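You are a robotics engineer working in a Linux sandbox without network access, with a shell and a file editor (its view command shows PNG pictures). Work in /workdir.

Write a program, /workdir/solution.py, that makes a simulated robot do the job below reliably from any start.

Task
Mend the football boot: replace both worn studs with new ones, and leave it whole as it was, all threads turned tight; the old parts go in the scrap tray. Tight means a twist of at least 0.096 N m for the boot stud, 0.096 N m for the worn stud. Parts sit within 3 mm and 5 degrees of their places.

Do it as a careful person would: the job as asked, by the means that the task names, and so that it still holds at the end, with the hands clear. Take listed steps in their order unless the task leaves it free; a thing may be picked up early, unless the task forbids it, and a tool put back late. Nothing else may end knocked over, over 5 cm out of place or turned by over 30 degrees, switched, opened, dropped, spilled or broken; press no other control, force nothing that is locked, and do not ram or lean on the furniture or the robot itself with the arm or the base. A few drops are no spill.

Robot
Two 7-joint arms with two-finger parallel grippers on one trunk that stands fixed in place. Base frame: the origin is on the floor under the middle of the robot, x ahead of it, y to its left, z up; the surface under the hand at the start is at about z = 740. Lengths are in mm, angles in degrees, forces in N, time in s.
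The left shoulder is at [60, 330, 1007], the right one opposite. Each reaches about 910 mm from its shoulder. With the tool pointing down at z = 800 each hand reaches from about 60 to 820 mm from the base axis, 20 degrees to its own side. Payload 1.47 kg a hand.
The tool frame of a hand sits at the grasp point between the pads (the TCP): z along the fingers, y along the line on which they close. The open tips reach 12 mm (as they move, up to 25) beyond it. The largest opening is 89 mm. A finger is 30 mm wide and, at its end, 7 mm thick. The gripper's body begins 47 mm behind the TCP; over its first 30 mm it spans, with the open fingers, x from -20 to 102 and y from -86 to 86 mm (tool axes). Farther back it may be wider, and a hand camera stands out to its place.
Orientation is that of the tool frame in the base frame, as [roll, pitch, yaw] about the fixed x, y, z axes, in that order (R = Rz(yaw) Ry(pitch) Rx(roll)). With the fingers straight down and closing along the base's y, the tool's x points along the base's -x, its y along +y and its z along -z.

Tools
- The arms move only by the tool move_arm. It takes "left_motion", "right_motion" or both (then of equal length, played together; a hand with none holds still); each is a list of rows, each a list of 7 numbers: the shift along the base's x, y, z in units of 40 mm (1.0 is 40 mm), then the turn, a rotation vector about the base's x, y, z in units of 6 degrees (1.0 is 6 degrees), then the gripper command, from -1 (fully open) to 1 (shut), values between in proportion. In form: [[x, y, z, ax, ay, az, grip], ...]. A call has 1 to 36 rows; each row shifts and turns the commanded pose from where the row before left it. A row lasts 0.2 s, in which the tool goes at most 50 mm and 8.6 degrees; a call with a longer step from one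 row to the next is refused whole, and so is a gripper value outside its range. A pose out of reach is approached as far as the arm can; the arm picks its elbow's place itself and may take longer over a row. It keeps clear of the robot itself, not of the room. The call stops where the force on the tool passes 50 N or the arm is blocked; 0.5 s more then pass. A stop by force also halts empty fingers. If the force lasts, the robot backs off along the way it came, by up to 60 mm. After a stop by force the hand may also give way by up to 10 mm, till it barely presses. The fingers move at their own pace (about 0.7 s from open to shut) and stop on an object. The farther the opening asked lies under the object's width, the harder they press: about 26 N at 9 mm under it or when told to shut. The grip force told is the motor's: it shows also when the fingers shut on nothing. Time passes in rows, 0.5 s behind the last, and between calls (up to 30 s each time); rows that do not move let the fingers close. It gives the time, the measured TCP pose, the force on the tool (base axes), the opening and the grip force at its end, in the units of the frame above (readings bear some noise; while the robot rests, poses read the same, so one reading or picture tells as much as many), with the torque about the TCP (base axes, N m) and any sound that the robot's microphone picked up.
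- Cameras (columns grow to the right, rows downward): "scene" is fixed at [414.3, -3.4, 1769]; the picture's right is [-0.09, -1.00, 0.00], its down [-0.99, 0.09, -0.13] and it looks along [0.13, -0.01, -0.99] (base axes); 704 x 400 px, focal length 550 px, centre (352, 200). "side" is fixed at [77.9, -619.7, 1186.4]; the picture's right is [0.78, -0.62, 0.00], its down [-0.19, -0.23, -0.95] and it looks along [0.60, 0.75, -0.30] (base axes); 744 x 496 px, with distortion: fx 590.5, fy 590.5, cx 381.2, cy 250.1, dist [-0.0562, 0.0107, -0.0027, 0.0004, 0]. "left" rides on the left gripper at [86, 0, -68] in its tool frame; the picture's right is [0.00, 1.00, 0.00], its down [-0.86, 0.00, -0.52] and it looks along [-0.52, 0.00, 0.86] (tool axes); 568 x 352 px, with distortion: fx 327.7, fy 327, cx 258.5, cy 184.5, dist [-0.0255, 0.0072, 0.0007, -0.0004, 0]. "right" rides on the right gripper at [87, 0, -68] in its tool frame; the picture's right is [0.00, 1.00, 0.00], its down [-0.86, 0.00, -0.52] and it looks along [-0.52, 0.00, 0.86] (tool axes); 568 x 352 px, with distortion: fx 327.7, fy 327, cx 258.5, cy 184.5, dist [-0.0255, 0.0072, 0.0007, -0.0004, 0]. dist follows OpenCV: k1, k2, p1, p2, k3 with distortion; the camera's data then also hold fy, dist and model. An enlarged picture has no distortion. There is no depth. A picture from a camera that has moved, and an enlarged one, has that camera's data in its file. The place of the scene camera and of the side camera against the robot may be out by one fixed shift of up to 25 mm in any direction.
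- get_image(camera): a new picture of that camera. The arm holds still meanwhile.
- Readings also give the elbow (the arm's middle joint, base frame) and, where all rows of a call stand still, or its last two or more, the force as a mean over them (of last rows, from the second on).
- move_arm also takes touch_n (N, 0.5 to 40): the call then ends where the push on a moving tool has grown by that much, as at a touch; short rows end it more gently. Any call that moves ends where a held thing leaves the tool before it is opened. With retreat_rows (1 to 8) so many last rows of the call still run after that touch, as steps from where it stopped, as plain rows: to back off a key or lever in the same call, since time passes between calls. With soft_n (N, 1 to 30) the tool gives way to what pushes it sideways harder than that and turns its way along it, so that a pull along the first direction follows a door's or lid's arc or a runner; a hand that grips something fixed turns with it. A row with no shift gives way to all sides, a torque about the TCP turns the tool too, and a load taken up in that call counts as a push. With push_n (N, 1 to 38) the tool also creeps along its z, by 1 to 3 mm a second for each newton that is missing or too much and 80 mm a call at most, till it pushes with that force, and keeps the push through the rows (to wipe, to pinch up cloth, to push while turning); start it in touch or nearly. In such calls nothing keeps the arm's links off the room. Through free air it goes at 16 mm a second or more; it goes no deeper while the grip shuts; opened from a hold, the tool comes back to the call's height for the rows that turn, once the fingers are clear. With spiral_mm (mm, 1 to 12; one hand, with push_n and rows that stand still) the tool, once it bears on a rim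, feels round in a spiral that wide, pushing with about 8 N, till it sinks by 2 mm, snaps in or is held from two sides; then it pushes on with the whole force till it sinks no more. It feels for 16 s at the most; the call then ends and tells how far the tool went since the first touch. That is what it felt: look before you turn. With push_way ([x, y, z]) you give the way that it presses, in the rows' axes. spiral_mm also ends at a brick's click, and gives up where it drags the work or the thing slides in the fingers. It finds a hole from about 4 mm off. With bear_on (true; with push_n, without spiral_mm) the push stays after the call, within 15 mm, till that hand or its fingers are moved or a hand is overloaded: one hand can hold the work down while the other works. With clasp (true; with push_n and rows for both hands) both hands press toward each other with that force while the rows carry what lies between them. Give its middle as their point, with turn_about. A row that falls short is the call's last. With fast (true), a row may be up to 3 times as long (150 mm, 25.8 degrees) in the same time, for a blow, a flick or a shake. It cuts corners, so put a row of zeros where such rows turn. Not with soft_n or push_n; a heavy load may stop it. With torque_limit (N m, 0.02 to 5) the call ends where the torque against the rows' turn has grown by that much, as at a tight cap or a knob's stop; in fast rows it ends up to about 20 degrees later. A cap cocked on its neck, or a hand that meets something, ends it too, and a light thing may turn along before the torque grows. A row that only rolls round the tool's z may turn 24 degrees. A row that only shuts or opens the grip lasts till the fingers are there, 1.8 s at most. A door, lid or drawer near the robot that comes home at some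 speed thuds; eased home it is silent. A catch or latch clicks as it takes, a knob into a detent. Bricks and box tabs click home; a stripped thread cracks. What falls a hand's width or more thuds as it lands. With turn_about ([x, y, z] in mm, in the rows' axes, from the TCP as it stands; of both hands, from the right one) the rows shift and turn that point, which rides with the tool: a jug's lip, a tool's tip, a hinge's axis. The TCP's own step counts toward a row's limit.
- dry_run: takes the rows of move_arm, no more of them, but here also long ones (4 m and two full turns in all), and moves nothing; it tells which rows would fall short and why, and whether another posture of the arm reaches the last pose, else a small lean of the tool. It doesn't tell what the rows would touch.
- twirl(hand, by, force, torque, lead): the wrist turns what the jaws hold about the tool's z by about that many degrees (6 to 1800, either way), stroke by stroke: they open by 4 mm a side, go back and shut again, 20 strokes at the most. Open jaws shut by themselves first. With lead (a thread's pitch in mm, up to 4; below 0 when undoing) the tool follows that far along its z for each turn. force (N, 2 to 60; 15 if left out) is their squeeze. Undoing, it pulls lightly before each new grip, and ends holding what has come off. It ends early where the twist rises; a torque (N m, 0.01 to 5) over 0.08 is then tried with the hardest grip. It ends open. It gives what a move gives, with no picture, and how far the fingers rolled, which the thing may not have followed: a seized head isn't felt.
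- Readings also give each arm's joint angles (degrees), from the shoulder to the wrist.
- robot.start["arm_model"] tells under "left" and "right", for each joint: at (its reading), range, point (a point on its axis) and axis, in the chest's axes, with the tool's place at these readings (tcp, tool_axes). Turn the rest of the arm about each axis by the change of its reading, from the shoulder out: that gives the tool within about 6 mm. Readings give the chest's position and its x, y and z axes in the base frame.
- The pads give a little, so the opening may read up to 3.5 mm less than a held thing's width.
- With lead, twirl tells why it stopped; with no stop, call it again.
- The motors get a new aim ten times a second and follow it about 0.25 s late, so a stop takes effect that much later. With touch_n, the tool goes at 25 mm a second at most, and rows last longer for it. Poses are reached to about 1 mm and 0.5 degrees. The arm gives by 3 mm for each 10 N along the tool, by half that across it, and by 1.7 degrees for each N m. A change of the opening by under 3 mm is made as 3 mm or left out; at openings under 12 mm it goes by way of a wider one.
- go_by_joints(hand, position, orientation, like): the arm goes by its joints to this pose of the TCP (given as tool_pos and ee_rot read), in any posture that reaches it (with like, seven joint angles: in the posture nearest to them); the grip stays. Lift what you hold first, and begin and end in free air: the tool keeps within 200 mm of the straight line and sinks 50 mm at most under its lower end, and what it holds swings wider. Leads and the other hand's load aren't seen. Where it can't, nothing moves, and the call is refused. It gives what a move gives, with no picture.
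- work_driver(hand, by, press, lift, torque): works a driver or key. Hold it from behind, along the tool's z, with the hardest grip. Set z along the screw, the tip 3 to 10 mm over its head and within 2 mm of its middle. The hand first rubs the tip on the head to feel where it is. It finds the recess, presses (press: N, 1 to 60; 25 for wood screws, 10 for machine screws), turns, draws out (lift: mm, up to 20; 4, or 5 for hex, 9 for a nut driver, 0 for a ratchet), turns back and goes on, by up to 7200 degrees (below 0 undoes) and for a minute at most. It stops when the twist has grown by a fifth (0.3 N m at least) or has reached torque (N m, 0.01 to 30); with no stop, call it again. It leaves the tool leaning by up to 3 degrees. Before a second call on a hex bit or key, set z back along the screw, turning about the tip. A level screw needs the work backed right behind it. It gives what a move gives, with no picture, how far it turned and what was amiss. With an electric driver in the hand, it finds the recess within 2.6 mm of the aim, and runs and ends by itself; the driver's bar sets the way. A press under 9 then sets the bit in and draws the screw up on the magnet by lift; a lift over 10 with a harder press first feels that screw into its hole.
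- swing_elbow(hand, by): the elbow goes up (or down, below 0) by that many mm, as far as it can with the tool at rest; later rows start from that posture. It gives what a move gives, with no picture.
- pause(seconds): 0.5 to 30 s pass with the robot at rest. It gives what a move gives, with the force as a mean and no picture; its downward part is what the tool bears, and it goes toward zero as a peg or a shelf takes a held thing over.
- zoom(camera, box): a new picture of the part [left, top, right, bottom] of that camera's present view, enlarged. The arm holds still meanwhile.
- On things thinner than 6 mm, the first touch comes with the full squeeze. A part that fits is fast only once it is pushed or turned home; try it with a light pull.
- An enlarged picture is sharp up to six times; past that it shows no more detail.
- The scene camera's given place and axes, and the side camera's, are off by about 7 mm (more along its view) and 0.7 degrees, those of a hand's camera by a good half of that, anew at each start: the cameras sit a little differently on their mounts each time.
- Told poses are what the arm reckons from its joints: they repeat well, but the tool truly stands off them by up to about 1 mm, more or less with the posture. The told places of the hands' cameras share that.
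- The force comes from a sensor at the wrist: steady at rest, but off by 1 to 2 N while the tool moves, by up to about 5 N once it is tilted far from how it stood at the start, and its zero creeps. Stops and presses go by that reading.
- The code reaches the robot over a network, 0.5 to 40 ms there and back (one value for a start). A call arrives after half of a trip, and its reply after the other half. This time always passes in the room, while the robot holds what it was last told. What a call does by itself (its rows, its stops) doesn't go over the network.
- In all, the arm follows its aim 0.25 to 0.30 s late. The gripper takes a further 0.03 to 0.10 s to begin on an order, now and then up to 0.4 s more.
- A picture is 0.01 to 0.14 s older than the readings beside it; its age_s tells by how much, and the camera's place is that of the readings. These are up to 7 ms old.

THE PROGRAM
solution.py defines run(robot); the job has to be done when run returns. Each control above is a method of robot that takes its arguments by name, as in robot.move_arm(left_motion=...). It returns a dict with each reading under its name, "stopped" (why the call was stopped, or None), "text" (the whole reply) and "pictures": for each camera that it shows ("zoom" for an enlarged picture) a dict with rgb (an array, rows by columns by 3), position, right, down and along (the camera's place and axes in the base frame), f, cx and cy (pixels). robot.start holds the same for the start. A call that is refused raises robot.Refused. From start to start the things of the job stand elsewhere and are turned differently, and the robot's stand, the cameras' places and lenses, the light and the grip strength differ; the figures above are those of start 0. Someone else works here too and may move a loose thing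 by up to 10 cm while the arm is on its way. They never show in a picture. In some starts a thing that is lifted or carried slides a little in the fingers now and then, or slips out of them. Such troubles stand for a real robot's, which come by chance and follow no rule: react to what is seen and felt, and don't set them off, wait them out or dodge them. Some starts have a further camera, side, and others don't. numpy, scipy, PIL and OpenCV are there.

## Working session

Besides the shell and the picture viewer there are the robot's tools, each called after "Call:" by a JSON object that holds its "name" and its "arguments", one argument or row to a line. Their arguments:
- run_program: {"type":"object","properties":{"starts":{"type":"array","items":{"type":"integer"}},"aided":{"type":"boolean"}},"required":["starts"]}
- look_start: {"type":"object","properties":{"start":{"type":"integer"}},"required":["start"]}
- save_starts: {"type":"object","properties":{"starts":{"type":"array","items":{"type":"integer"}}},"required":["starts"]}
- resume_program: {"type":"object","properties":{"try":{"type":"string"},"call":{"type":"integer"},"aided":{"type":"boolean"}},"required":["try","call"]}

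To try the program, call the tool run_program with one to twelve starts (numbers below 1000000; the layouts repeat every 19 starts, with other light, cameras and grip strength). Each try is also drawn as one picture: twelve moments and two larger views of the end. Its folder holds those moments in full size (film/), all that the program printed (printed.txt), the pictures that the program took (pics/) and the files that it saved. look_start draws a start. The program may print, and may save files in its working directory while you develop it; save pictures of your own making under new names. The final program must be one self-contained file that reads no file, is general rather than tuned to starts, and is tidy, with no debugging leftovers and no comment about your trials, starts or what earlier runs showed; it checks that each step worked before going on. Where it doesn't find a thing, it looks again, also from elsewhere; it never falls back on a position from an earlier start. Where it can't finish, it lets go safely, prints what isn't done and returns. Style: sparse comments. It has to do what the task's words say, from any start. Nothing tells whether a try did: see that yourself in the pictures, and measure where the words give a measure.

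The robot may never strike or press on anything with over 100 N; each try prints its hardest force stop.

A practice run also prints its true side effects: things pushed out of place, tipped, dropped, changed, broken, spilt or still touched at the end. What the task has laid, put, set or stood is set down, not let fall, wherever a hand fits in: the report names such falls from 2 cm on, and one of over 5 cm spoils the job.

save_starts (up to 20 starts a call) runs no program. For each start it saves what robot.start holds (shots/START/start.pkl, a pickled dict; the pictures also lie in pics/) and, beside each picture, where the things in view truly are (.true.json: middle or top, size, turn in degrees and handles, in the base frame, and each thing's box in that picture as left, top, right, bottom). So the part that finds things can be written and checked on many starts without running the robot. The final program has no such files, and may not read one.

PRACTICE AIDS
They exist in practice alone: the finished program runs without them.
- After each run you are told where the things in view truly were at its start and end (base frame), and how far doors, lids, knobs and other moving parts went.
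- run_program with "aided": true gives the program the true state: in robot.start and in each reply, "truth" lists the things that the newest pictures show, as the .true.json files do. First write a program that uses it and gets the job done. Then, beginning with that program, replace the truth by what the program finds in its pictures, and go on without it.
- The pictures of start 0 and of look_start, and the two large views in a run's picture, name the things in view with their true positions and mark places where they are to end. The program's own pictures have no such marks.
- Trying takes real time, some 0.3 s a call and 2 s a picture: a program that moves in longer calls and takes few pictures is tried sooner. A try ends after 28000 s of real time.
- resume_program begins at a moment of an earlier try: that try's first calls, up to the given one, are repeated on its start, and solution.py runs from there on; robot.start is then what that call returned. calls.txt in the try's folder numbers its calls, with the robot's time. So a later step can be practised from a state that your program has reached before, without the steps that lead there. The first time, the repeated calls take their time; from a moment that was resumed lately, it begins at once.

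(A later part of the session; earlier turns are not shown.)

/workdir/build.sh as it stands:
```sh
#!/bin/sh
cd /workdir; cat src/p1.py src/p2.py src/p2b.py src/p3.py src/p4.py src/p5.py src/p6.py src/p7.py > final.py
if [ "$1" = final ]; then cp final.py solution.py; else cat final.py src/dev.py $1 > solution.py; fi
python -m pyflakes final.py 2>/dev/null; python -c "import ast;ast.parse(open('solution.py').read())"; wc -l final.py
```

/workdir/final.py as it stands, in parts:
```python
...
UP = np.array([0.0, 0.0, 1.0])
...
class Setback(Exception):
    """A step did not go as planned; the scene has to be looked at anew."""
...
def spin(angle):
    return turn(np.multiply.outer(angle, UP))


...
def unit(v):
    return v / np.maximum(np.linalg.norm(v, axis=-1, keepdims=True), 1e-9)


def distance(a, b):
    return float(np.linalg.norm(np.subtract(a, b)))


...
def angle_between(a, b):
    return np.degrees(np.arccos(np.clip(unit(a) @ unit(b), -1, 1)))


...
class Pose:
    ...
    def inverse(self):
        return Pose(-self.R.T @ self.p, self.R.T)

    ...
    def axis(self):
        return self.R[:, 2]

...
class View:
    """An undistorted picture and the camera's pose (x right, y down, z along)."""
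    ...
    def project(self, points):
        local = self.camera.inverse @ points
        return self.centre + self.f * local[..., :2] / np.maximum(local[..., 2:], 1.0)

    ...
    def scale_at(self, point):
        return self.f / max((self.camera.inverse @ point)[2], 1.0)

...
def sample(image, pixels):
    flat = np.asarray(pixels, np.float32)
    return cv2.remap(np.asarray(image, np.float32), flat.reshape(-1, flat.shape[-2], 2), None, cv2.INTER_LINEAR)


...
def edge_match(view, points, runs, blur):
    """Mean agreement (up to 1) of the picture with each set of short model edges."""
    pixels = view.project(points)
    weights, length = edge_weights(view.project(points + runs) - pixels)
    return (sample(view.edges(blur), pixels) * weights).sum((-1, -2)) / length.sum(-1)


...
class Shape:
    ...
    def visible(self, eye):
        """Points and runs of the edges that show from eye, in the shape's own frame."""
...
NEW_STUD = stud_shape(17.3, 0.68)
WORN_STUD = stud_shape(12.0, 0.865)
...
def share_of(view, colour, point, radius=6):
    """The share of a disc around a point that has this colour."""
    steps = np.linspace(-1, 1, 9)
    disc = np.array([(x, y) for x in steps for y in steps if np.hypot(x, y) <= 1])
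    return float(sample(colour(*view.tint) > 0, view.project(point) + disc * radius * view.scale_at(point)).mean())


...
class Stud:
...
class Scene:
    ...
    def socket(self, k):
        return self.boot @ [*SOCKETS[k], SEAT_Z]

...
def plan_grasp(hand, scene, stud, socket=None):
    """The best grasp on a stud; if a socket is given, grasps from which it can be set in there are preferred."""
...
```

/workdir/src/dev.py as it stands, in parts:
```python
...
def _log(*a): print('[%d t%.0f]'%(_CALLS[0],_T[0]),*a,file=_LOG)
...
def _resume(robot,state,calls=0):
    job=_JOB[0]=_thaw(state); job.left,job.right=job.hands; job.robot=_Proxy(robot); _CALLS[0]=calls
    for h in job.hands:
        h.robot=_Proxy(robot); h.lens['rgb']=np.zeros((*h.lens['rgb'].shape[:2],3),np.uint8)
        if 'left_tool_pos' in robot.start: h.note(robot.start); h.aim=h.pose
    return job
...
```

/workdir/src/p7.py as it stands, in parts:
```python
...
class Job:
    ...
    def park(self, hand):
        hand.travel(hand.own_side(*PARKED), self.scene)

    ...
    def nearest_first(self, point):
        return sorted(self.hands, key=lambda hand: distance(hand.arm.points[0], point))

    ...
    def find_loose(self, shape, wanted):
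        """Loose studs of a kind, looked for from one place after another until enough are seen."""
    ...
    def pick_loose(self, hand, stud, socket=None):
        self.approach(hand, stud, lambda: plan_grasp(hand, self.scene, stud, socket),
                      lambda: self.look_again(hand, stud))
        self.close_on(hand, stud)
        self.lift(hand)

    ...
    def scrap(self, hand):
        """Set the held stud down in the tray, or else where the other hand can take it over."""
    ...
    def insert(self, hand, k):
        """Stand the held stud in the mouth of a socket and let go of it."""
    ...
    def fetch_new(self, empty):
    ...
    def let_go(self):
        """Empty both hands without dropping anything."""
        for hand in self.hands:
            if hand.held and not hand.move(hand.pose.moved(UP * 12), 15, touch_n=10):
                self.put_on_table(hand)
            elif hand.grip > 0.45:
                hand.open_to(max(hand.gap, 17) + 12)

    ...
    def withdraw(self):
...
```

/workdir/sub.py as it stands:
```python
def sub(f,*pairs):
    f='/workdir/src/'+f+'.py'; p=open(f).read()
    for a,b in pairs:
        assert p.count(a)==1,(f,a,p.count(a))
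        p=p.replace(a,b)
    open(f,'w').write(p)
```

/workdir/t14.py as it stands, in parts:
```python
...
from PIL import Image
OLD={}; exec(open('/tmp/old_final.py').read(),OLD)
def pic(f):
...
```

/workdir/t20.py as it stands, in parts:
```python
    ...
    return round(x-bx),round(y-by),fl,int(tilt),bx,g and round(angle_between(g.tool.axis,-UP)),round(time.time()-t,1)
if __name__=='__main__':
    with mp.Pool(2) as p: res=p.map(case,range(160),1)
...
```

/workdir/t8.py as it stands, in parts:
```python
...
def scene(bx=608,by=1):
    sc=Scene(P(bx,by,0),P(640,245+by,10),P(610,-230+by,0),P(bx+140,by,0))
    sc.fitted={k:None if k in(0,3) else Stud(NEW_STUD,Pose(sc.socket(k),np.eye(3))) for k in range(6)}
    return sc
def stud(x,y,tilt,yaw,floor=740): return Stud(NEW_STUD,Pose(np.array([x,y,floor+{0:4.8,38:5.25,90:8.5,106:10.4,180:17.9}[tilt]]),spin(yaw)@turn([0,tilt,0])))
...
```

View /workdir/v/a.png

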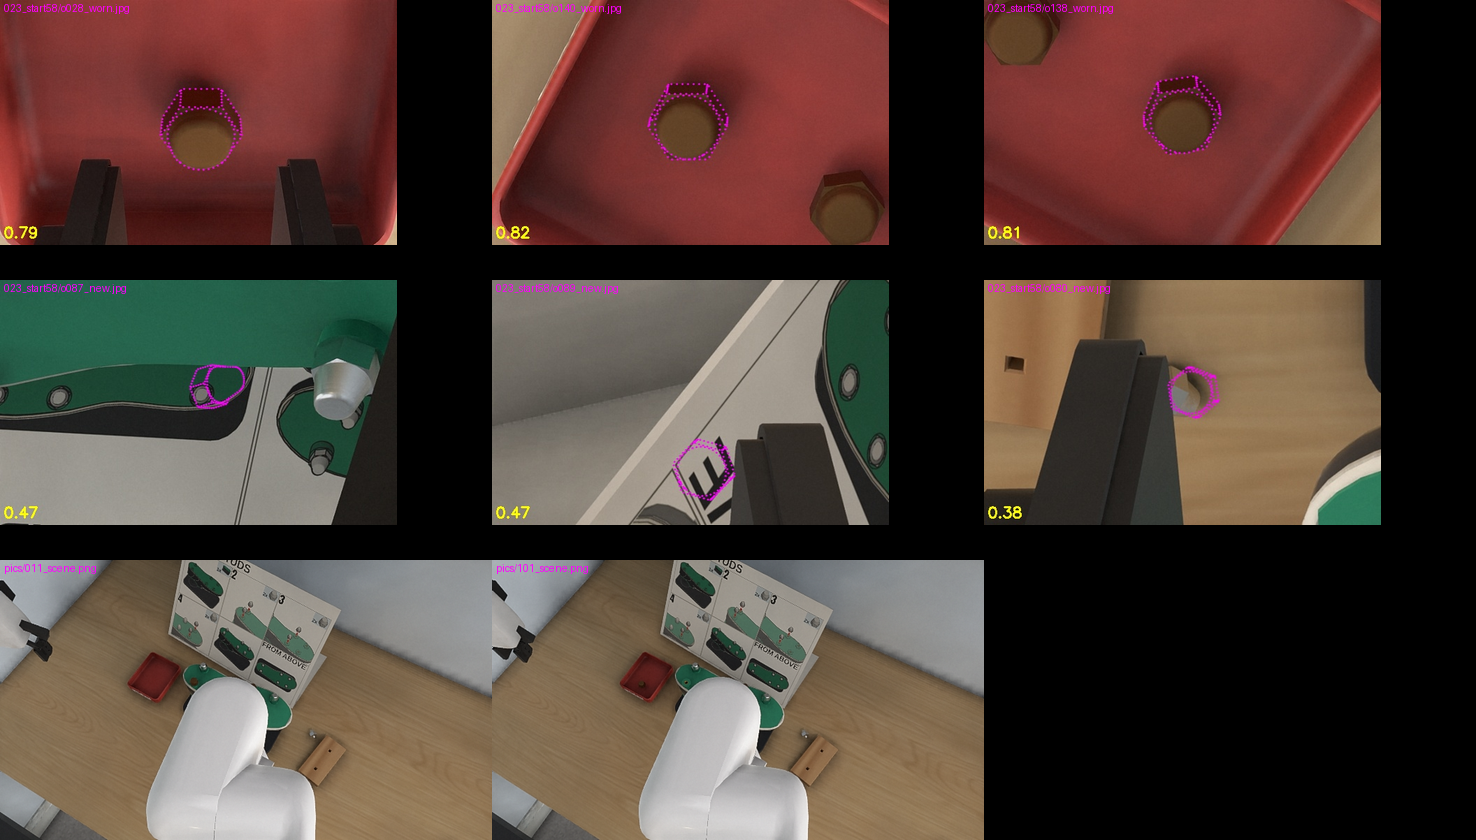

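```bash
cd /workdir; cat > t21.py <<'E'
import pickle,glob,sys,re
exec(open('final.py').read())
from multiprocessing import Pool
def load(f):
    png,p,R,fo,c,wood,near,stances,a,pp,pR=pickle.load(open(f,'rb'))
    v=View({'rgb':cv2.imdecode(png,1),'f':fo,'cx':c[0]+.5,'cy':c[1]+.5},Pose(p,R),wood)
    return v,Pose(pp,pR)
def one(f):
    v,pose=load(f); shape=WORN_STUD if 'worn' in f else NEW_STUD
    pts,runs=shape.visible(pose.inverse@v.camera.p)
    m=float(edge_match(v,(pose@pts)[None],(runs@pose.R.T)[None],max(1,round(.15*v.scale_at(pose.p))))[0])
    mid=Stud(shape,pose).middle
    steps=np.linspace(-1,1,9); disc=np.array([(x,y) for x in steps for y in steps if np.hypot(x,y)<=1])
    px=v.project(mid)+disc*6*v.scale_at(mid)
    t=[sample(c,px)[0] for c in v.tint]
    return f,m,mid,share_of(v,silver,mid,9),share_of(v,brown,mid),np.array(t),angle_between(pose.axis,UP)
if __name__=='__main__':
    fs=sorted(glob.glob('runs/02[023]_start*/o*_worn.pkl')+glob.glob('runs/02[023]_start*/o*_new.pkl'))
    with Pool(8) as P: out=P.map(one,fs,20)
    pickle.dump(out,open('/tmp/col.pkl','wb')); print(len(out))
E
nproc; time python t21.py; python - <<'E'
import pickle,numpy as np
o=pickle.load(open('/tmp/col.pkl','rb'))
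W=[x for x in o if 'worn' in x[0] and x[1]>.45]
print(len(W))
for x in sorted(W,key=lambda x:x[4])[:50]: print(x[0][5:-9],'m %.2f'%x[1],x[2].round(),'sil %.2f br %.2f'%(x[3],x[4]),np.percentile(x[5],[25,75],axis=1).T.round(2).tolist(),'%.0f'%x[6])
E
```

```text
2
1023
358
023_start58/o018 m 0.81 [623. 201. 753.] sil 0.00 br 0.25 [[0.18, 0.22], [-0.17, -0.16], [-0.56, -0.48]] 1
023_start58/o017 m 0.78 [623. 200. 750.] sil 0.00 br 0.26 [[0.18, 0.22], [-0.18, -0.16], [-0.57, -0.48]] 1
023_start58/o028 m 0.79 [624. 201. 753.] sil 0.00 br 0.26 [[0.2, 0.46], [-0.22, -0.18], [-1.03, -0.4]] 1
023_start58/o139 m 0.80 [624. 199. 750.] sil 0.00 br 0.29 [[0.18, 0.21], [-0.18, -0.16], [-0.55, -0.48]] 1
023_start58/o140 m 0.82 [624. 200. 753.] sil 0.00 br 0.31 [[0.18, 0.21], [-0.18, -0.16], [-0.54, -0.48]] 1
023_start59/o085 m 0.82 [664. 239. 753.] sil 0.00 br 0.46 [[0.17, 0.25], [-0.18, -0.16], [-0.66, -0.5]] 1
023_start59/o084 m 0.80 [665. 238. 749.] sil 0.00 br 0.46 [[0.17, 0.25], [-0.18, -0.16], [-0.65, -0.5]] 2
023_start64/o097 m 0.80 [716. 297. 753.] sil 0.00 br 0.68 [[0.18, 0.24], [-0.2, -0.18], [-0.64, -0.5]] 1
023_start63/o102 m 0.68 [639. 336. 753.] sil 0.00 br 0.69 [[0.24, 0.44], [-0.21, -0.14], [-1.39, -0.67]] 90
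023_start63/o101 m 0.67 [640. 334. 749.] sil 0.00 br 0.70 [[0.24, 0.55], [-0.21, -0.12], [-1.39, -0.67]] 91
023_start59/o091 m 0.83 [661. 239. 753.] sil 0.00 br 0.71 [[0.17, 0.4], [-0.21, -0.17], [-1.07, -0.58]] 1
023_start64/o096 m 0.78 [717. 296. 750.] sil 0.00 br 0.72 [[0.18, 0.24], [-0.2, -0.18], [-0.64, -0.5]] 1
023_start63/o035 m 0.67 [640. 334. 749.] sil 0.00 br 0.73 [[0.25, 0.42], [-0.21, -0.13], [-1.37, -0.65]] 90
023_start63/o036 m 0.68 [640. 335. 753.] sil 0.00 br 0.74 [[0.25, 0.4], [-0.21, -0.13], [-1.37, -0.65]] 90
020_start38/o042 m 0.83 [655. 231. 753.] sil 0.00 br 0.76 [[0.17, 0.39], [-0.21, -0.17], [-1.0, -0.54]] 1
023_start63/o018 m 0.80 [657. 305. 753.] sil 0.00 br 0.84 [[0.17, 0.26], [-0.2, -0.17], [-0.78, -0.69]] 2
023_start63/o017 m 0.78 [658. 304. 749.] sil 0.00 br 0.84 [[0.17, 0.26], [-0.2, -0.17], [-0.78, -0.69]] 2
023_start55/o093 m 0.77 [668. 265. 749.] sil 0.00 br 0.84 [[0.17, 0.25], [-0.19, -0.17], [-0.93, -0.81]] 1
023_start58/o149 m 0.81 [672. 198. 749.] sil 0.00 br 0.85 [[0.17, 0.25], [-0.2, -0.17], [-0.72, -0.64]] 1
023_start58/o150 m 0.82 [671. 200. 753.] sil 0.00 br 0.85 [[0.17, 0.25], [-0.19, -0.17], [-0.72, -0.64]] 1
023_start62/o045 m 0.82 [710. 234. 753.] sil 0.00 br 0.85 [[0.18, 0.25], [-0.18, -0.16], [-0.76, -0.66]] 1
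023_start62/o044 m 0.80 [711. 233. 749.] sil 0.00 br 0.85 [[0.18, 0.26], [-0.17, -0.16], [-0.76, -0.66]] 1
022_start33/o035 m 0.79 [627. 338. 749.] sil 0.00 br 0.85 [[0.18, 0.27], [-0.2, -0.18], [-0.82, -0.72]] 2
023_start55/o094 m 0.79 [667. 266. 753.] sil 0.00 br 0.85 [[0.17, 0.25], [-0.2, -0.17], [-0.94, -0.82]] 1
022_start33/o036 m 0.81 [626. 340. 753.] sil 0.00 br 0.85 [[0.18, 0.27], [-0.2, -0.18], [-0.82, -0.72]] 2
023_start62/o142 m 0.80 [712. 233. 749.] sil 0.00 br 0.86 [[0.19, 0.24], [-0.18, -0.16], [-0.81, -0.71]] 2
022_start33/o029 m 0.82 [577. 332. 750.] sil 0.00 br 0.86 [[0.18, 0.21], [-0.19, -0.17], [-0.69, -0.62]] 1
022_start38/o017 m 0.74 [659. 231. 750.] sil 0.00 br 0.86 [[0.19, 0.27], [-0.21, -0.17], [-0.78, -0.62]] 2
022_start38/o018 m 0.77 [658. 232. 753.] sil 0.00 br 0.86 [[0.18, 0.29], [-0.2, -0.17], [-0.8, -0.63]] 1
023_start53/o033 m 0.81 [618. 298. 749.] sil 0.00 br 0.86 [[0.16, 0.22], [-0.19, -0.18], [-0.81, -0.71]] 1
023_start53/o034 m 0.82 [617. 299. 753.] sil 0.00 br 0.86 [[0.17, 0.22], [-0.19, -0.18], [-0.8, -0.71]] 1
023_start53/o094 m 0.81 [618. 298. 749.] sil 0.00 br 0.86 [[0.16, 0.22], [-0.19, -0.18], [-0.82, -0.72]] 2
023_start53/o095 m 0.83 [617. 299. 753.] sil 0.00 br 0.86 [[0.16, 0.22], [-0.19, -0.18], [-0.82, -0.72]] 1
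023_start63/o030 m 0.81 [656. 305. 753.] sil 0.00 br 0.86 [[0.17, 0.27], [-0.2, -0.18], [-0.84, -0.7]] 1
022_start38/o030 m 0.76 [658. 232. 753.] sil 0.00 br 0.86 [[0.18, 0.28], [-0.21, -0.17], [-0.79, -0.65]] 1
023_start63/o029 m 0.79 [657. 304. 749.] sil 0.00 br 0.86 [[0.17, 0.27], [-0.2, -0.18], [-0.85, -0.7]] 2
023_start62/o143 m 0.82 [711. 234. 753.] sil 0.00 br 0.86 [[0.19, 0.24], [-0.18, -0.16], [-0.81, -0.71]] 1
022_start33/o030 m 0.84 [577. 334. 753.] sil 0.00 br 0.86 [[0.18, 0.21], [-0.19, -0.17], [-0.69, -0.63]] 1
023_start59/o030 m 0.82 [663. 239. 753.] sil 0.00 br 0.86 [[0.17, 0.26], [-0.18, -0.16], [-0.71, -0.53]] 1
023_start53/o007 m 0.77 [639.  24. 896.] sil 0.00 br 0.86 [[0.1, 0.17], [-0.24, -0.19], [-1.11, -0.79]] 1
023_start55/o017 m 0.77 [626. 246. 749.] sil 0.00 br 0.86 [[0.17, 0.21], [-0.19, -0.17], [-0.76, -0.7]] 1
022_start38/o029 m 0.74 [659. 231. 750.] sil 0.00 br 0.86 [[0.18, 0.28], [-0.21, -0.18], [-0.8, -0.65]] 1
023_start54/o035 m 0.75 [634. 207. 749.] sil 0.00 br 0.86 [[0.18, 0.27], [-0.21, -0.18], [-0.83, -0.75]] 1
023_start54/o036 m 0.77 [633. 208. 753.] sil 0.00 br 0.86 [[0.18, 0.27], [-0.2, -0.18], [-0.82, -0.75]] 1
023_start59/o029 m 0.81 [664. 238. 749.] sil 0.00 br 0.86 [[0.17, 0.25], [-0.18, -0.16], [-0.7, -0.52]] 2
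023_start55/o036 m 0.80 [667. 265. 753.] sil 0.00 br 0.87 [[0.17, 0.23], [-0.19, -0.17], [-0.8, -0.69]] 1
023_start61/o029 m 0.78 [694. 203. 749.] sil 0.00 br 0.87 [[0.18, 0.27], [-0.2, -0.18], [-0.83, -0.7]] 1
023_start58/o037 m 0.73 [625. 202. 753.] sil 0.00 br 0.87 [[0.17, 0.32], [-0.24, -0.17], [-1.09, -0.7]] 2
023_start52/o082 m 0.78 [624. 338. 749.] sil 0.00 br 0.87 [[0.18, 0.24], [-0.2, -0.17], [-0.79, -0.66]] 1
023_start52/o083 m 0.80 [623. 339. 753.] sil 0.00 br 0.87 [[0.18, 0.24], [-0.2, -0.17], [-0.8, -0.66]] 1
real	0m14.836s
user	0m24.723s
sys	0m4.132s
```

```bash
cd /workdir; cat > t22.py <<'E'
import pickle,glob,sys,re
exec(open('t21.py').read().split("def one")[0])
def brown2(red, blue, light): return (red > 0.05) & (red < 0.4) & (blue < -0.08) & (light < -0.25) & (light + 4 * blue < -0.85)
def brown3(red, blue, light): return (red > 0.05) & (red < 0.4) & (blue < -0.08) & (light < -0.3)
fs=sorted(glob.glob('runs/023_start*/o00[12]_*.pkl'))
rows=[]
for f in fs[:12]:
    v,_=load(f); ims=[v.rgb]
    for b in (brown,brown2,brown3):
        im=v.rgb.copy(); im[b(*v.tint)]=(0,255,255); ims.append(im)
    rows.append(cv2.resize(np.hstack(ims),None,fx=.33,fy=.33,interpolation=cv2.INTER_AREA))
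cv2.imwrite('v/a.png',np.hstack([np.vstack(rows[0::2]),np.vstack(rows[1::2])])[...,::-1])
o=pickle.load(open('/tmp/col.pkl','rb'))
for b in (brown,brown2,brown3):
    W=sorted(b(*x[5]).mean() for x in o if 'worn' in x[0] and x[1]>.6); N=sorted(b(*x[5]).mean() for x in o if 'new' in x[0] and x[1]>.6)
    print(np.round(W[:8],2),np.round(N[-8:],2))
N=[x for x in o if 'new' in x[0] and x[1]>.55]
for x in sorted(N,key=lambda x:x[3])[:12]: print(x[0][5:-8],'m %.2f'%x[1],x[2].round(),'sil %.2f br %.2f'%(x[3],x[4]),np.percentile(x[5],[25,75],axis=1).T.round(2).tolist(),'%.0f'%x[6])
E
python t22.py
```

```text
[0.27 0.27 0.27 0.29 0.31 0.43 0.45 0.69] [0.   0.   0.   0.02 0.02 0.04 0.04 0.1 ]
[0.65 0.69 0.69 0.73 0.73 0.76 0.78 0.84] [0.   0.02 0.02 0.02 0.02 0.04 0.04 0.1 ]
[0.65 0.69 0.69 0.73 0.73 0.76 0.78 0.84] [0.02 0.02 0.02 0.02 0.04 0.04 0.04 0.1 ]
020_start36/o049 m 0.62 [ 569. -188.  749.] sil 0.19 br 0.00 [[-0.03, -0.0], [0.02, 0.07], [-0.35, -0.26]] 90
023_start55/o068 m 0.68 [ 567. -188.  748.] sil 0.28 br 0.00 [[-0.03, 0.01], [-0.01, 0.06], [-0.26, -0.21]] 91
023_start60/o081 m 0.80 [ 728. -197.  748.] sil 0.32 br 0.00 [[-0.05, -0.02], [0.05, 0.1], [-0.38, -0.28]] 1
023_start64/o043 m 0.66 [ 682. -201.  762.] sil 0.32 br 0.00 [[-0.02, 0.02], [0.01, 0.09], [-0.13, 0.04]] 2
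020_start22/o079 m 0.78 [ 728. -197.  749.] sil 0.33 br 0.00 [[-0.04, -0.01], [0.05, 0.1], [-0.37, -0.23]] 1
023_start54/o043 m 0.68 [ 655. -261.  767.] sil 0.34 br 0.00 [[-0.06, 0.02], [0.02, 0.15], [-0.18, -0.01]] 4
020_start35/o026 m 0.67 [ 657. -257.  767.] sil 0.36 br 0.03 [[-0.03, 0.05], [0.03, 0.13], [-0.23, -0.07]] 2
023_start63/o043 m 0.66 [ 684. -187.  767.] sil 0.36 br 0.00 [[-0.04, 0.03], [0.04, 0.11], [-0.13, 0.02]] 3
020_start29/o026 m 0.73 [ 639. -238.  762.] sil 0.37 br 0.00 [[-0.04, 0.06], [-0.01, 0.16], [-0.21, 0.02]] 2
022_start33/o047 m 0.76 [ 628. -178.  762.] sil 0.39 br 0.00 [[-0.04, -0.0], [0.05, 0.15], [-0.03, 0.08]] 2
020_start22/o054 m 0.68 [ 625. -229.  767.] sil 0.39 br 0.00 [[-0.07, 0.03], [0.02, 0.22], [-0.21, -0.04]] 3
022_start33/o045 m 0.69 [ 629. -177.  762.] sil 0.40 br 0.00 [[-0.08, 0.01], [0.05, 0.17], [-0.09, 0.02]] 1
```

View /workdir/v/a.png

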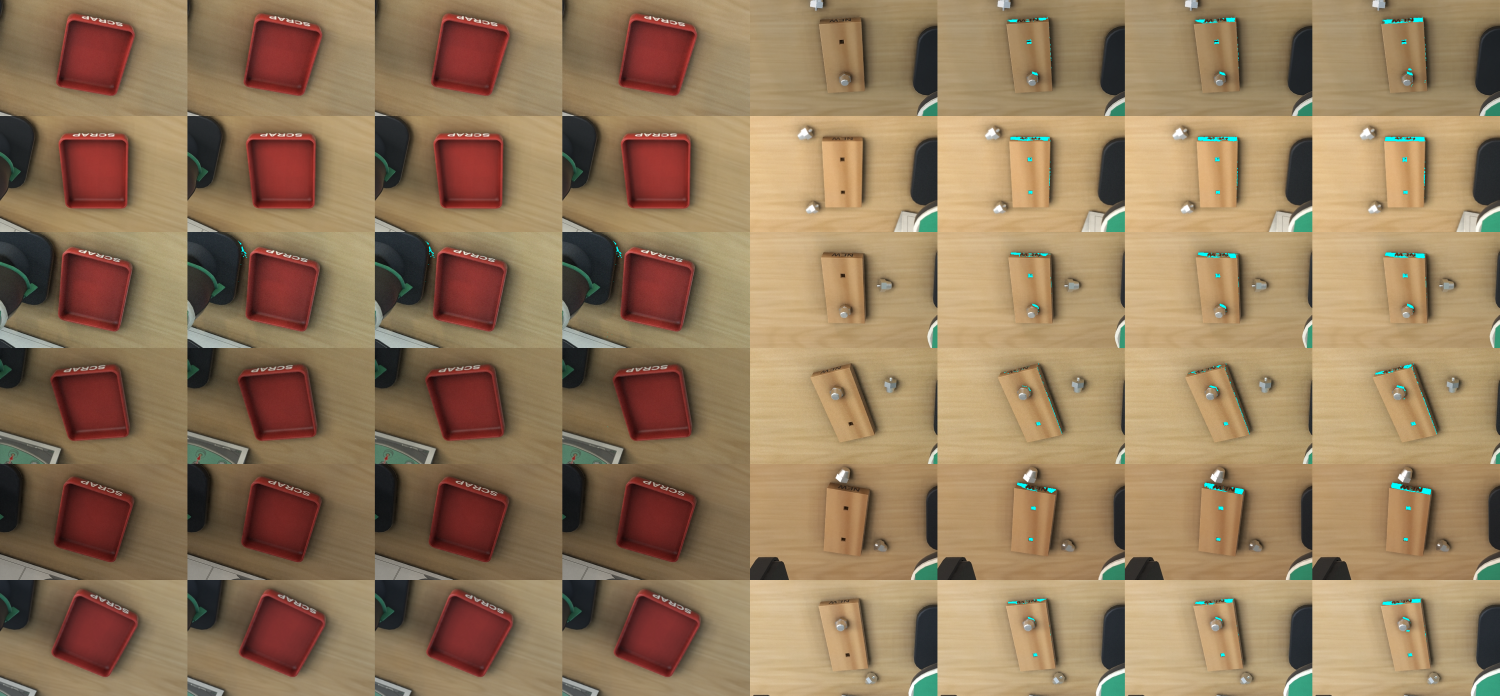

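```bash
cd /workdir; cat t19.py; cat t20.py; cat sub.py; cat res.sh; python t19.py 2>&1 | tail -30
```

```text
import glob,re
for lg in sorted(glob.glob('runs/0[12][0-9]_start*/log.txt')):
    if lg[5:8]<'018': continue
    L=open(lg).read().split('\n'); boot=None
    for i,l in enumerate(L):
        m=re.search(r'survey boot (\d+) (-?\d+)',l)
        if m: boot=m.groups()
        if 'SETBACK' in l and 'slipped' in l and 'SETBACK' not in L[i-1]:
            mv=[x for x in L[:i] if re.search(r'(move_|go_by) [lr] \[',x)][-2:]
            pos=[re.search(r'(move_|go_by) [lr] \[(\S+), (\S+), (\S+)\].* g (\S+)',x).groups() for x in mv]
            nxt=[x for x in L[i:] if '> pick_loose' in x or '> tighten' in x or '> move_over' in x][:1]
            print(lg[5:16],boot,l.split('SETBACK in ')[1].split()[0],*['%s(%.0f %.0f %.0f g%s)'%(p[0][:2],*map(float,p[1:4]),p[4]) for p in pos],'->',nxt and nxt[0].split('> ')[1][:48])
from t8 import *
import multiprocessing as mp
def case(i):
    rng=np.random.default_rng(i); bx=rng.choice([608,658]); by=rng.choice([-49,1,51]); sc=scene(bx,by); sc.card=P(bx+135,by-50,0)
    while 1:
        x,y=np.array([bx-20,by+30])+rng.normal(size=2)*[70,110]
        fl=sc.floor_under(np.array([x,y,800.]))
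        tilt=rng.choice([0,38,90,90,106,106,106]); st=stud(x,y,tilt,rng.uniform(0,360),fl)
        pts=st.pose@NEW_STUD.points
        if clearance(pts,[b for b in sc.fixtures() if b.high>fl])>0 and all(sc.floor_under(np.array([x+a,y+b,800.]))==fl for a in(-6,6) for b in (-6,6)): break
    t=time.time(); g=None
    for h in sorted(H,key=lambda h:distance(h.arm.points[0],st.middle)):
        g=g or plan_grasp(h,sc,st)
    return round(x-bx),round(y-by),fl,int(tilt),bx,g and round(angle_between(g.tool.axis,-UP)),round(time.time()-t,1)
if __name__=='__main__':
    with mp.Pool(2) as p: res=p.map(case,range(160),1)
    pickle.dump(res,open('/tmp/map.pkl','wb'))
    print(len(res),sum(r[5] is None for r in res)); print(*sorted(r for r in res if r[5] is None),sep='\n')
def sub(f,*pairs):
    f='/workdir/src/'+f+'.py'; p=open(f).read()
    for a,b in pairs:
        assert p.count(a)==1,(f,a,p.count(a))
        p=p.replace(a,b)
    open(f,'w').write(p)
#!/bin/sh
# res.sh statefile calls extra.py : solution.py with an embedded state (_STATE, _CALL0)
cd /workdir; python - $1 $2 <<'P' > /tmp/state.py
import sys,base64,zlib
print("import base64 as _b64, zlib as _zl\n_STATE=_pk.loads(_zl.decompress(_b64.b64decode(%r))); _CALL0=%s"%(base64.b64encode(zlib.compress(open(sys.argv[1],'rb').read())),sys.argv[2]))
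P
./build.sh "/tmp/state.py $3"
018_start19 ('609', '6') set_down go(456 -67 840 g0.0) mo(456 -65 841 g29.9) -> pick_loose left (347.0 -100.4 750.7|tilt 106.2 h
018_start20 ('658', '-50') insert go(517 -17 990 g0.0) mo(517 -17 991 g30.0) -> pick_loose left (380.4 -54.6 750.0|tilt 103.0 hd
018_start20 ('658', '-49') insert go(463 81 858 g0.0) mo(462 80 858 g30.0) -> pick_loose left (448.2 72.5 750.3|tilt 105.9 hd 
018_start20 ('658', '-49') set_down go(488 76 909 g0.0) mo(489 76 912 g30.0) -> pick_loose left (477.5 53.7 750.2|tilt 106.2 hd 
018_start21 ('607', '-5') set_down go(451 -67 830 g0.0) mo(451 -67 830 g30.1) -> pick_loose left (427.7 19.9 750.4|tilt 104.9 hd 
018_start23 ('607', '-1') set_down go(462 -49 996 g0.0) mo(463 -49 996 g30.0) -> pick_loose left (444.7 -82.6 745.0|tilt 34.7 hd 
018_start27 ('608', '49') set_down mo(475 71 995 g0.0) mo(475 71 995 g29.9) -> pick_loose right (476.4 -9.0 748.5|tilt 89.5 hd 
018_start30 ('658', '-49') set_down mo(451 -49 909 g0.0) mo(450 -49 908 g30.0) -> pick_loose right (464.5 -13.1 744.8|tilt 32.0 hd
018_start31 ('607', '-50') insert mo(527 20 938 g0.0) mo(527 20 938 g30.0) -> pick_loose right (269.9 -54.2 748.4|tilt 90.2 hd
018_start31 ('607', '-50') insert go(453 0 996 g0.0) mo(453 0 996 g30.0) -> pick_loose left (515.7 26.6 748.6|tilt 90.0 hd -
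018_start31 ('607', '-50') insert mo(528 2 996 g0.0) mo(528 2 996 g30.0) -> pick_loose left (482.1 22.8 750.2|tilt 105.8 hd 
020_start22 ('656', '1') scrap go(679 176 972 g0.0) mo(679 176 972 g30.0) -> pick_loose left (678.0 181.8 745.3|tilt 1.2 hd -
020_start22 ('656', '1') set_down mo(448 -60 787 g0.0) mo(448 -60 787 g30.0) -> pick_loose left (449.4 -57.5 745.1|tilt 35.8 hd 
020_start22 ('656', '1') scrap mo(454 -55 964 g0.0) mo(454 -55 964 g30.0) -> pick_loose left (522.5 -91.6 748.5|tilt 89.9 hd 
020_start25 ('660', '56') insert go(509 43 996 g0.0) mo(509 43 995 g30.1) -> pick_loose right (552.4 -52.2 745.2|tilt 34.5 hd
021_start46 ('609', '55') pick_loose mo(450 58 803 g0.0) mo(450 58 803 g30.1) -> pick_loose left (449.9 59.4 745.3|tilt 0.7 hd -9
021_start48 ('605', '-0') set_down go(526 70 947 g0.0) mo(526 70 947 g30.0) -> pick_loose left (528.8 3.5 748.6|tilt 90.0 hd 12
023_start63 ('657', '54') insert mo(521 50 996 g0.0) mo(521 50 996 g30.0) -> pick_loose right (579.1 30.8 750.1|tilt 105.1 hd
```

```bash
cd /workdir; cp -r src /tmp/src_023; cp final.py /tmp/final_023.py; time python t20.py > /tmp/map_before.txt; head -1 /tmp/map_before.txt; python - <<'E'
from sub import sub
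sub('p3',("(light < -0.5)","(light < -0.3)"))
sub('p6',('''    across = unit(np.cross(UP, axis))
    return [option for side in (-1, 1) for option in ((across * side, stud.middle, 19.6, 0),
                                                      (np.cross(across, UP) * side, stud.pose @ (UP * 6), 24, 4))]
''','''    across = unit(np.cross(UP, axis))
    return [(spin(a) @ across, stud.pose @ (UP * 6), 24, 8 if a % 90 else 4) if a % 180 else
            (spin(a) @ across, stud.middle, 19.6, 0) for a in range(0, 360, 30)]
'''),
("    if (grip.R.T @ [1, 0, 0])[2] < -0.45:\n","    if grip.axis[0] < -0.45 or abs(grip.axis[1]) > 0.3:\n"))
E
./build.sh; time python t20.py > /tmp/map_after.txt; cat /tmp/map_after.txt | paste - - -
```

```text
160 59
1529 final.py
160 50	(-53, 104, 751.0, 38, np.int64(658), None, 15.9)	(-49, 26, 751.0, 90, np.int64(658), None, 7.1)
(-43, 35, 751.0, 106, np.int64(608), None, 7.6)	(-40, 1, 751.0, 106, np.int64(608), None, 8.4)	(-36, -27, 751.0, 38, np.int64(608), None, 15.5)
(-32, 9, 751.0, 90, np.int64(608), None, 8.5)	(-32, 213, 744.0, 106, np.int64(658), None, 11.0)	(-26, -50, 751.0, 106, np.int64(608), None, 7.9)
(-23, -56, 751.0, 0, np.int64(658), None, 16.0)	(-23, -11, 751.0, 90, np.int64(658), None, 7.5)	(-20, -28, 751.0, 90, np.int64(658), None, 8.0)
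(-19, 18, 751.0, 106, np.int64(658), None, 7.8)	(-15, -86, 751.0, 38, np.int64(658), None, 14.5)	(-13, -92, 751.0, 106, np.int64(658), None, 8.0)
(-11, 5, 751.0, 106, np.int64(658), None, 8.8)	(-5, -68, 751.0, 90, np.int64(608), None, 6.9)	(0, -71, 751.0, 0, np.int64(608), None, 16.7)
(0, -31, 751.0, 90, np.int64(658), None, 8.1)	(1, 0, 751.0, 106, np.int64(658), None, 10.0)	(4, -98, 751.0, 0, np.int64(608), None, 17.8)
(4, -29, 751.0, 106, np.int64(658), None, 9.2)	(5, -32, 751.0, 106, np.int64(608), None, 8.0)	(6, -100, 751.0, 90, np.int64(608), None, 7.5)
(7, 4, 751.0, 90, np.int64(658), None, 7.1)	(8, -12, 751.0, 38, np.int64(658), None, 14.6)	(11, -29, 751.0, 106, np.int64(608), None, 7.3)
(16, -43, 751.0, 90, np.int64(608), None, 7.2)	(19, -38, 751.0, 38, np.int64(658), None, 14.5)	(20, -42, 751.0, 0, np.int64(658), None, 17.7)
(21, -12, 751.0, 106, np.int64(658), None, 8.1)	(21, 147, 740.0, 0, np.int64(608), None, 16.7)	(23, -83, 751.0, 106, np.int64(658), None, 8.0)
(27, -34, 751.0, 38, np.int64(658), None, 15.8)	(32, -77, 751.0, 106, np.int64(608), None, 8.4)	(34, -49, 751.0, 90, np.int64(608), None, 7.1)
(34, -12, 751.0, 106, np.int64(658), None, 7.8)	(45, 34, 751.0, 0, np.int64(608), None, 16.8)	(46, -52, 751.0, 106, np.int64(658), None, 8.3)
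(46, -33, 751.0, 106, np.int64(608), None, 7.5)	(50, 19, 751.0, 38, np.int64(658), None, 16.3)	(50, 76, 751.0, 106, np.int64(658), None, 10.3)
(53, 112, 751.0, 38, np.int64(658), None, 19.1)	(67, -37, 740.0, 106, np.int64(608), None, 8.1)	(77, 56, 740.0, 90, np.int64(608), None, 7.8)
(78, 36, 740.0, 106, np.int64(658), None, 8.0)	(80, -60, 740.0, 106, np.int64(658), None, 7.5)	(85, -87, 740.0, 106, np.int64(658), None, 7.8)
(92, 40, 740.0, 38, np.int64(658), None, 17.4)	(106, -100, 740.0, 38, np.int64(658), None, 19.8)	(109, 13, 740.0, 106, np.int64(658), None, 12.5)
real	3m18.636s
user	5m57.474s
sys	0m0.157s

real	5m39.409s
user	10m54.769s
sys	0m0.110s
```

```bash
cd /workdir; for s in runs/02[0123]_start*; do n=$(grep -c 'card None' $s/log.txt); [ $n -gt 0 ] && echo $s $n $(grep -c '= survey' $s/log.txt); done; for s in runs/02[0123]_start*; do grep '= survey' $s/log.txt | awk -v s=$s '$(NF-2)!="card" && $NF!="None" {dx=$(NF-2)-$6; dy=$(NF-1)-$7; printf "%d,%d,%d ", dx,dy,$NF} END{print s}' | cut -c1-150; done | awk '{print $1,$2,$(NF-1),$NF}' | paste - - -
```

```text
runs/021_start49 8 12
runs/023_start58 13 13
152,93,-1 152,93,-1 151,94,-1 runs/020_start22	125,31,3 125,31,3 126,31,3 runs/020_start25	115,-87,-2 115,-87,-2 115,-87,-2 runs/020_start26
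112,42,9 112,42,8 112,42,9 runs/020_start29	154,129,-4 154,129,-4 154,129,-4 runs/020_start33	135,120,-4 135,119,-4 136,119,-4 runs/020_start35
153,9,-1 153,9,-1 154,10,-1 runs/020_start36	131,-55,-5 131,-55,-5 131,-55,-5 runs/02	110,93,-5 110,93,-5 110,93,-5 runs/020_start39
136,-110,-1 136,-110,-1 136,-110,-1 runs/020_start42	167,106,-5 167,106,-5 167,107,-5 runs/020_start47	135,-89,4 135,-89,4 135,-89,4 runs/020_start56
154,129,-4 154,129,-4 153,129,-4 runs/021_start33	149,-41,-9 149,-41,-9 149,-41,-9 runs/021_start40	154,93,0 154,92,0 154,93,0 runs/021_start41
133,-78,-1 133,-78,-1 133,-78,-1 runs/021_start43	129,33,4 129,33,4 129,33,4 runs/021_start44	117,-89,-2 117,-89,-2 117,-89,-2 runs/021_start45
117,-115,-4 117,-115,-4 117,-115,-4 runs/0	110,46,8 110,46,8 110,46,8 runs/021_start48	161,55,-3 161,54,-3 161,54,-3 runs/021_start49
176,114,-1 176,114,-1 176,114,-1 runs/021_start50	144,122,-8 144,122,-8 144,122,-8 runs/021_start51	130,-55,-7 131,-56,-6 132,-56,-6 runs/021_start57
154,129,-4 154,129,-4 154,129,-4 runs/022_start33	131,-55,-5 131,-55,-5 131,-55,-5 runs/022_start38	159,131,-4 159,131,-4 159,131,-4 runs/023_start52
125,75,-11 125,74,-11 126,74,-11 runs/023_start53	136,118,-5 136,117,-5 136,118,-5 runs/023_start54	151,6,-2 152,6,-2 151,6,-2 runs/023_start55
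runs/023_start58  runs/023_start58 runs/023_start58	149,-41,-7 149,-41,-7 149,-42,-7 runs/023_start59	151,96,0 151,96,0 151,96,0 runs/023_start60
136,-113,0 136,-113,0 136,-113,0 runs/023_start61	131,-78,-2 131,-78,-2 131,-78,-2 runs/023_start62	128,29,4 128,29,4 128,29,4 runs/023_start63
115,-88,-2 115,-88,-2 115,-88,-2 runs/023_start64	119,-114,-4 119,-114,-4 119,-114,-4 runs/023_start65	
```

```bash
cd /workdir; python - <<'E'
from sub import sub
sub('p7',('''        self.look_at_card()

    def look_at_card''','''        self.look_at_card()
        if scene.card is None:
            self.park_both()
            self.look_at_card()

    def look_at_card'''),
('''    def bring(self, hand, pose):''','''    def park_both(self):
        for hand in self.hands:
            self.park(hand)

    def bring(self, hand, pose):'''),
('''                for hand in self.hands:
                    self.park(hand)
                return
''','''                return self.park_both()
'''),
('''        """Loose studs of a kind, looked for from one place after another until enough are seen."""''',
 '''        """Batches of loose studs of a kind, looked for from one place after another."""'''),
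('''                return found
        raise Setback(f"a {'worn' if shape is WORN_STUD else 'new'} stud is not to be found")
''','''                yield found
                found = []
'''),
('''        options = []
        for stud, (rank, k) in itertools.product(self.find_loose(NEW_STUD, len(empty)), enumerate(empty)):
            for hand in self.hands:
                grasp = plan_grasp(hand, self.scene, stud, self.scene.socket(k))
                if grasp:
                    options.append((grasp.cost + 3 * rank, hand, stud, k))
        if not options:
            raise Setback("neither hand can grasp a new stud")
        _, hand, stud, k = min(options, key=lambda option: option[0])
        self.pick_loose(hand, stud, self.scene.socket(k))
        self.insert(hand, k)
''','''        for studs in self.find_loose(NEW_STUD, len(empty)):
            options = []
            for stud, (rank, k), hand in itertools.product(studs, enumerate(empty), self.hands):
                grasp = plan_grasp(hand, self.scene, stud, self.scene.socket(k))
                if grasp:
                    options.append((grasp.cost + 3 * rank, hand, stud, k))
            if options:
                _, hand, stud, k = min(options, key=lambda option: option[0])
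                self.pick_loose(hand, stud, self.scene.socket(k))
                return self.insert(hand, k)
        raise Setback("no new stud is to be found where a hand can grasp it")
'''),
('''        stud = self.find_loose(WORN_STUD, 1)[0]
        in_tray = self.scene.in_tray(stud.middle)
        hands = [hand for hand in self.nearest_first(self.scene.tray.p) if plan_grasp(hand, self.scene, stud)]
        misses = sum(distance(tool.p, stud.middle) < 40 for tool in self.scene.failed_grasps)
        if hands and not (in_tray and misses > 1):
            self.pick_loose(hands[0], stud)
            self.scrap(hands[0])
        elif in_tray:
            self.scene.scrap.append(stud)
        else:
            raise Setback("neither hand can grasp the worn stud")
''','''        for stud, *_ in self.find_loose(WORN_STUD, 1):
            in_tray = self.scene.in_tray(stud.middle)
            hands = [hand for hand in self.nearest_first(self.scene.tray.p) if plan_grasp(hand, self.scene, stud)]
            misses = sum(distance(tool.p, stud.middle) < 40 for tool in self.scene.failed_grasps)
            if hands and not (in_tray and misses > 1):
                self.pick_loose(hands[0], stud)
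                return self.scrap(hands[0])
            if in_tray:
                return self.scene.scrap.append(stud)
        raise Setback("no worn stud is to be found where a hand can grasp it")
'''))
E
./build.sh; ls runs/023_start62/s*.pkl; ls /tmp/*.py; ls x*.py e*.py; cat /tmp/extra.py 2>/dev/null | head -30
```

```text
1533 final.py
runs/023_start62/s136.pkl
runs/023_start62/s191.pkl
runs/023_start62/s230.pkl
runs/023_start62/s255.pkl
runs/023_start62/s276.pkl
runs/023_start62/s309.pkl
runs/023_start62/s321.pkl
runs/023_start62/s350.pkl
runs/023_start62/s376.pkl
runs/023_start62/s401.pkl
runs/023_start62/s428.pkl
runs/023_start62/s448.pkl
runs/023_start62/s47.pkl
runs/023_start62/s481.pkl
runs/023_start62/s94.pkl
/tmp/ed.py
/tmp/final_023.py
/tmp/old_final.py
/tmp/state.py
e1.py
e2.py
e3.py
e4.py
e5.py
e6.py
e7.py
e8.py
x1.py
x2.py
xlib.py
```

```bash
cd /workdir; cat > /tmp/diag.py <<'E'
def run(robot):
    global closing_lines
    job=_resume(robot,_STATE,_CALL0); orig=closing_lines
    for want in (30,60,120,150,90):
        closing_lines=lambda stud:[o for i,o in enumerate(orig(stud)) if i%6==want//30] if abs(stud.pose.axis[2])<=.93 else orig(stud)
        _log('> WANT',want)
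        try:
            job.let_go(); job.scene.loose=[]; job.fetch_new([0])
        except Setback as e: print(want,e)
    job.withdraw()
E
./res.sh runs/023_start62/s191.pkl 191 /tmp/diag.py; sed -n 189,193p runs/023_start62/calls.txt | cut -c1-150
```

```text
1533 final.py
189 602.1 s go_by_joints
190 602.1 s zoom
191 602.4 s zoom
192 603.5 s move_arm
193 605.5 s go_by_joints
```

Call:
{"name": "resume_program", "arguments": {
  "try": "023_start62",
  "call": 191
}}

```text
start 62: the program ran to its end; ended at 821 s after 136 calls; force stops 0; side effects: none; picture: runs/024_start62/film.png
truly, at the start (base frame, mm): boot stud middle [597.0, -199.0, 749.0], turned -155.0 degrees; boot stud middle [679.0, 48.0, 899.0], turned -90.0 degrees; boot stud middle [627.0, -77.0, 899.0], turned -90.0 degrees; boot stud middle [743.0, -298.0, 749.0], turned -57.0 degrees; boot stud middle [634.0, -133.0, 899.0], turned -90.0 degrees; boot stud middle [690.0, -133.0, 899.0], turned -90.0 degrees; worn stud middle [636.0, 48.0, 896.0], turned -90.0 degrees; worn stud middle [689.0, -77.0, 896.0], turned -90.0 degrees; scrap tray top [689.0, 226.0, 744.0], turned -68.0 degrees; stud block middle [658.0, -279.0, 749.0], turned -89.0 degrees; football boot middle [658.0, -49.0, 816.0], turned -90.0 degrees
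truly, at the end (base frame, mm): boot stud middle [449.0, 67.0, 749.0], turned 42.0 degrees; boot stud middle [679.0, 48.0, 899.0], turned -90.0 degrees; boot stud middle [627.0, -77.0, 899.0], turned -90.0 degrees; boot stud middle [743.0, -298.0, 749.0], turned -57.0 degrees; boot stud middle [634.0, -133.0, 899.0], turned -90.0 degrees; boot stud middle [690.0, -133.0, 899.0], turned -90.0 degrees; worn stud middle [667.0, 218.0, 753.0], turned -100.0 degrees; worn stud middle [710.0, 235.0, 753.0], turned -30.0 degrees; scrap tray top [690.0, 226.0, 744.0], turned -68.0 degrees; stud block middle [658.0, -279.0, 749.0], turned -89.0 degrees; scrap tray middle [690.0, 226.0, 752.0], turned -68.0 degrees; football boot middle [658.0, -49.0, 816.0], turned -90.0 degrees
```

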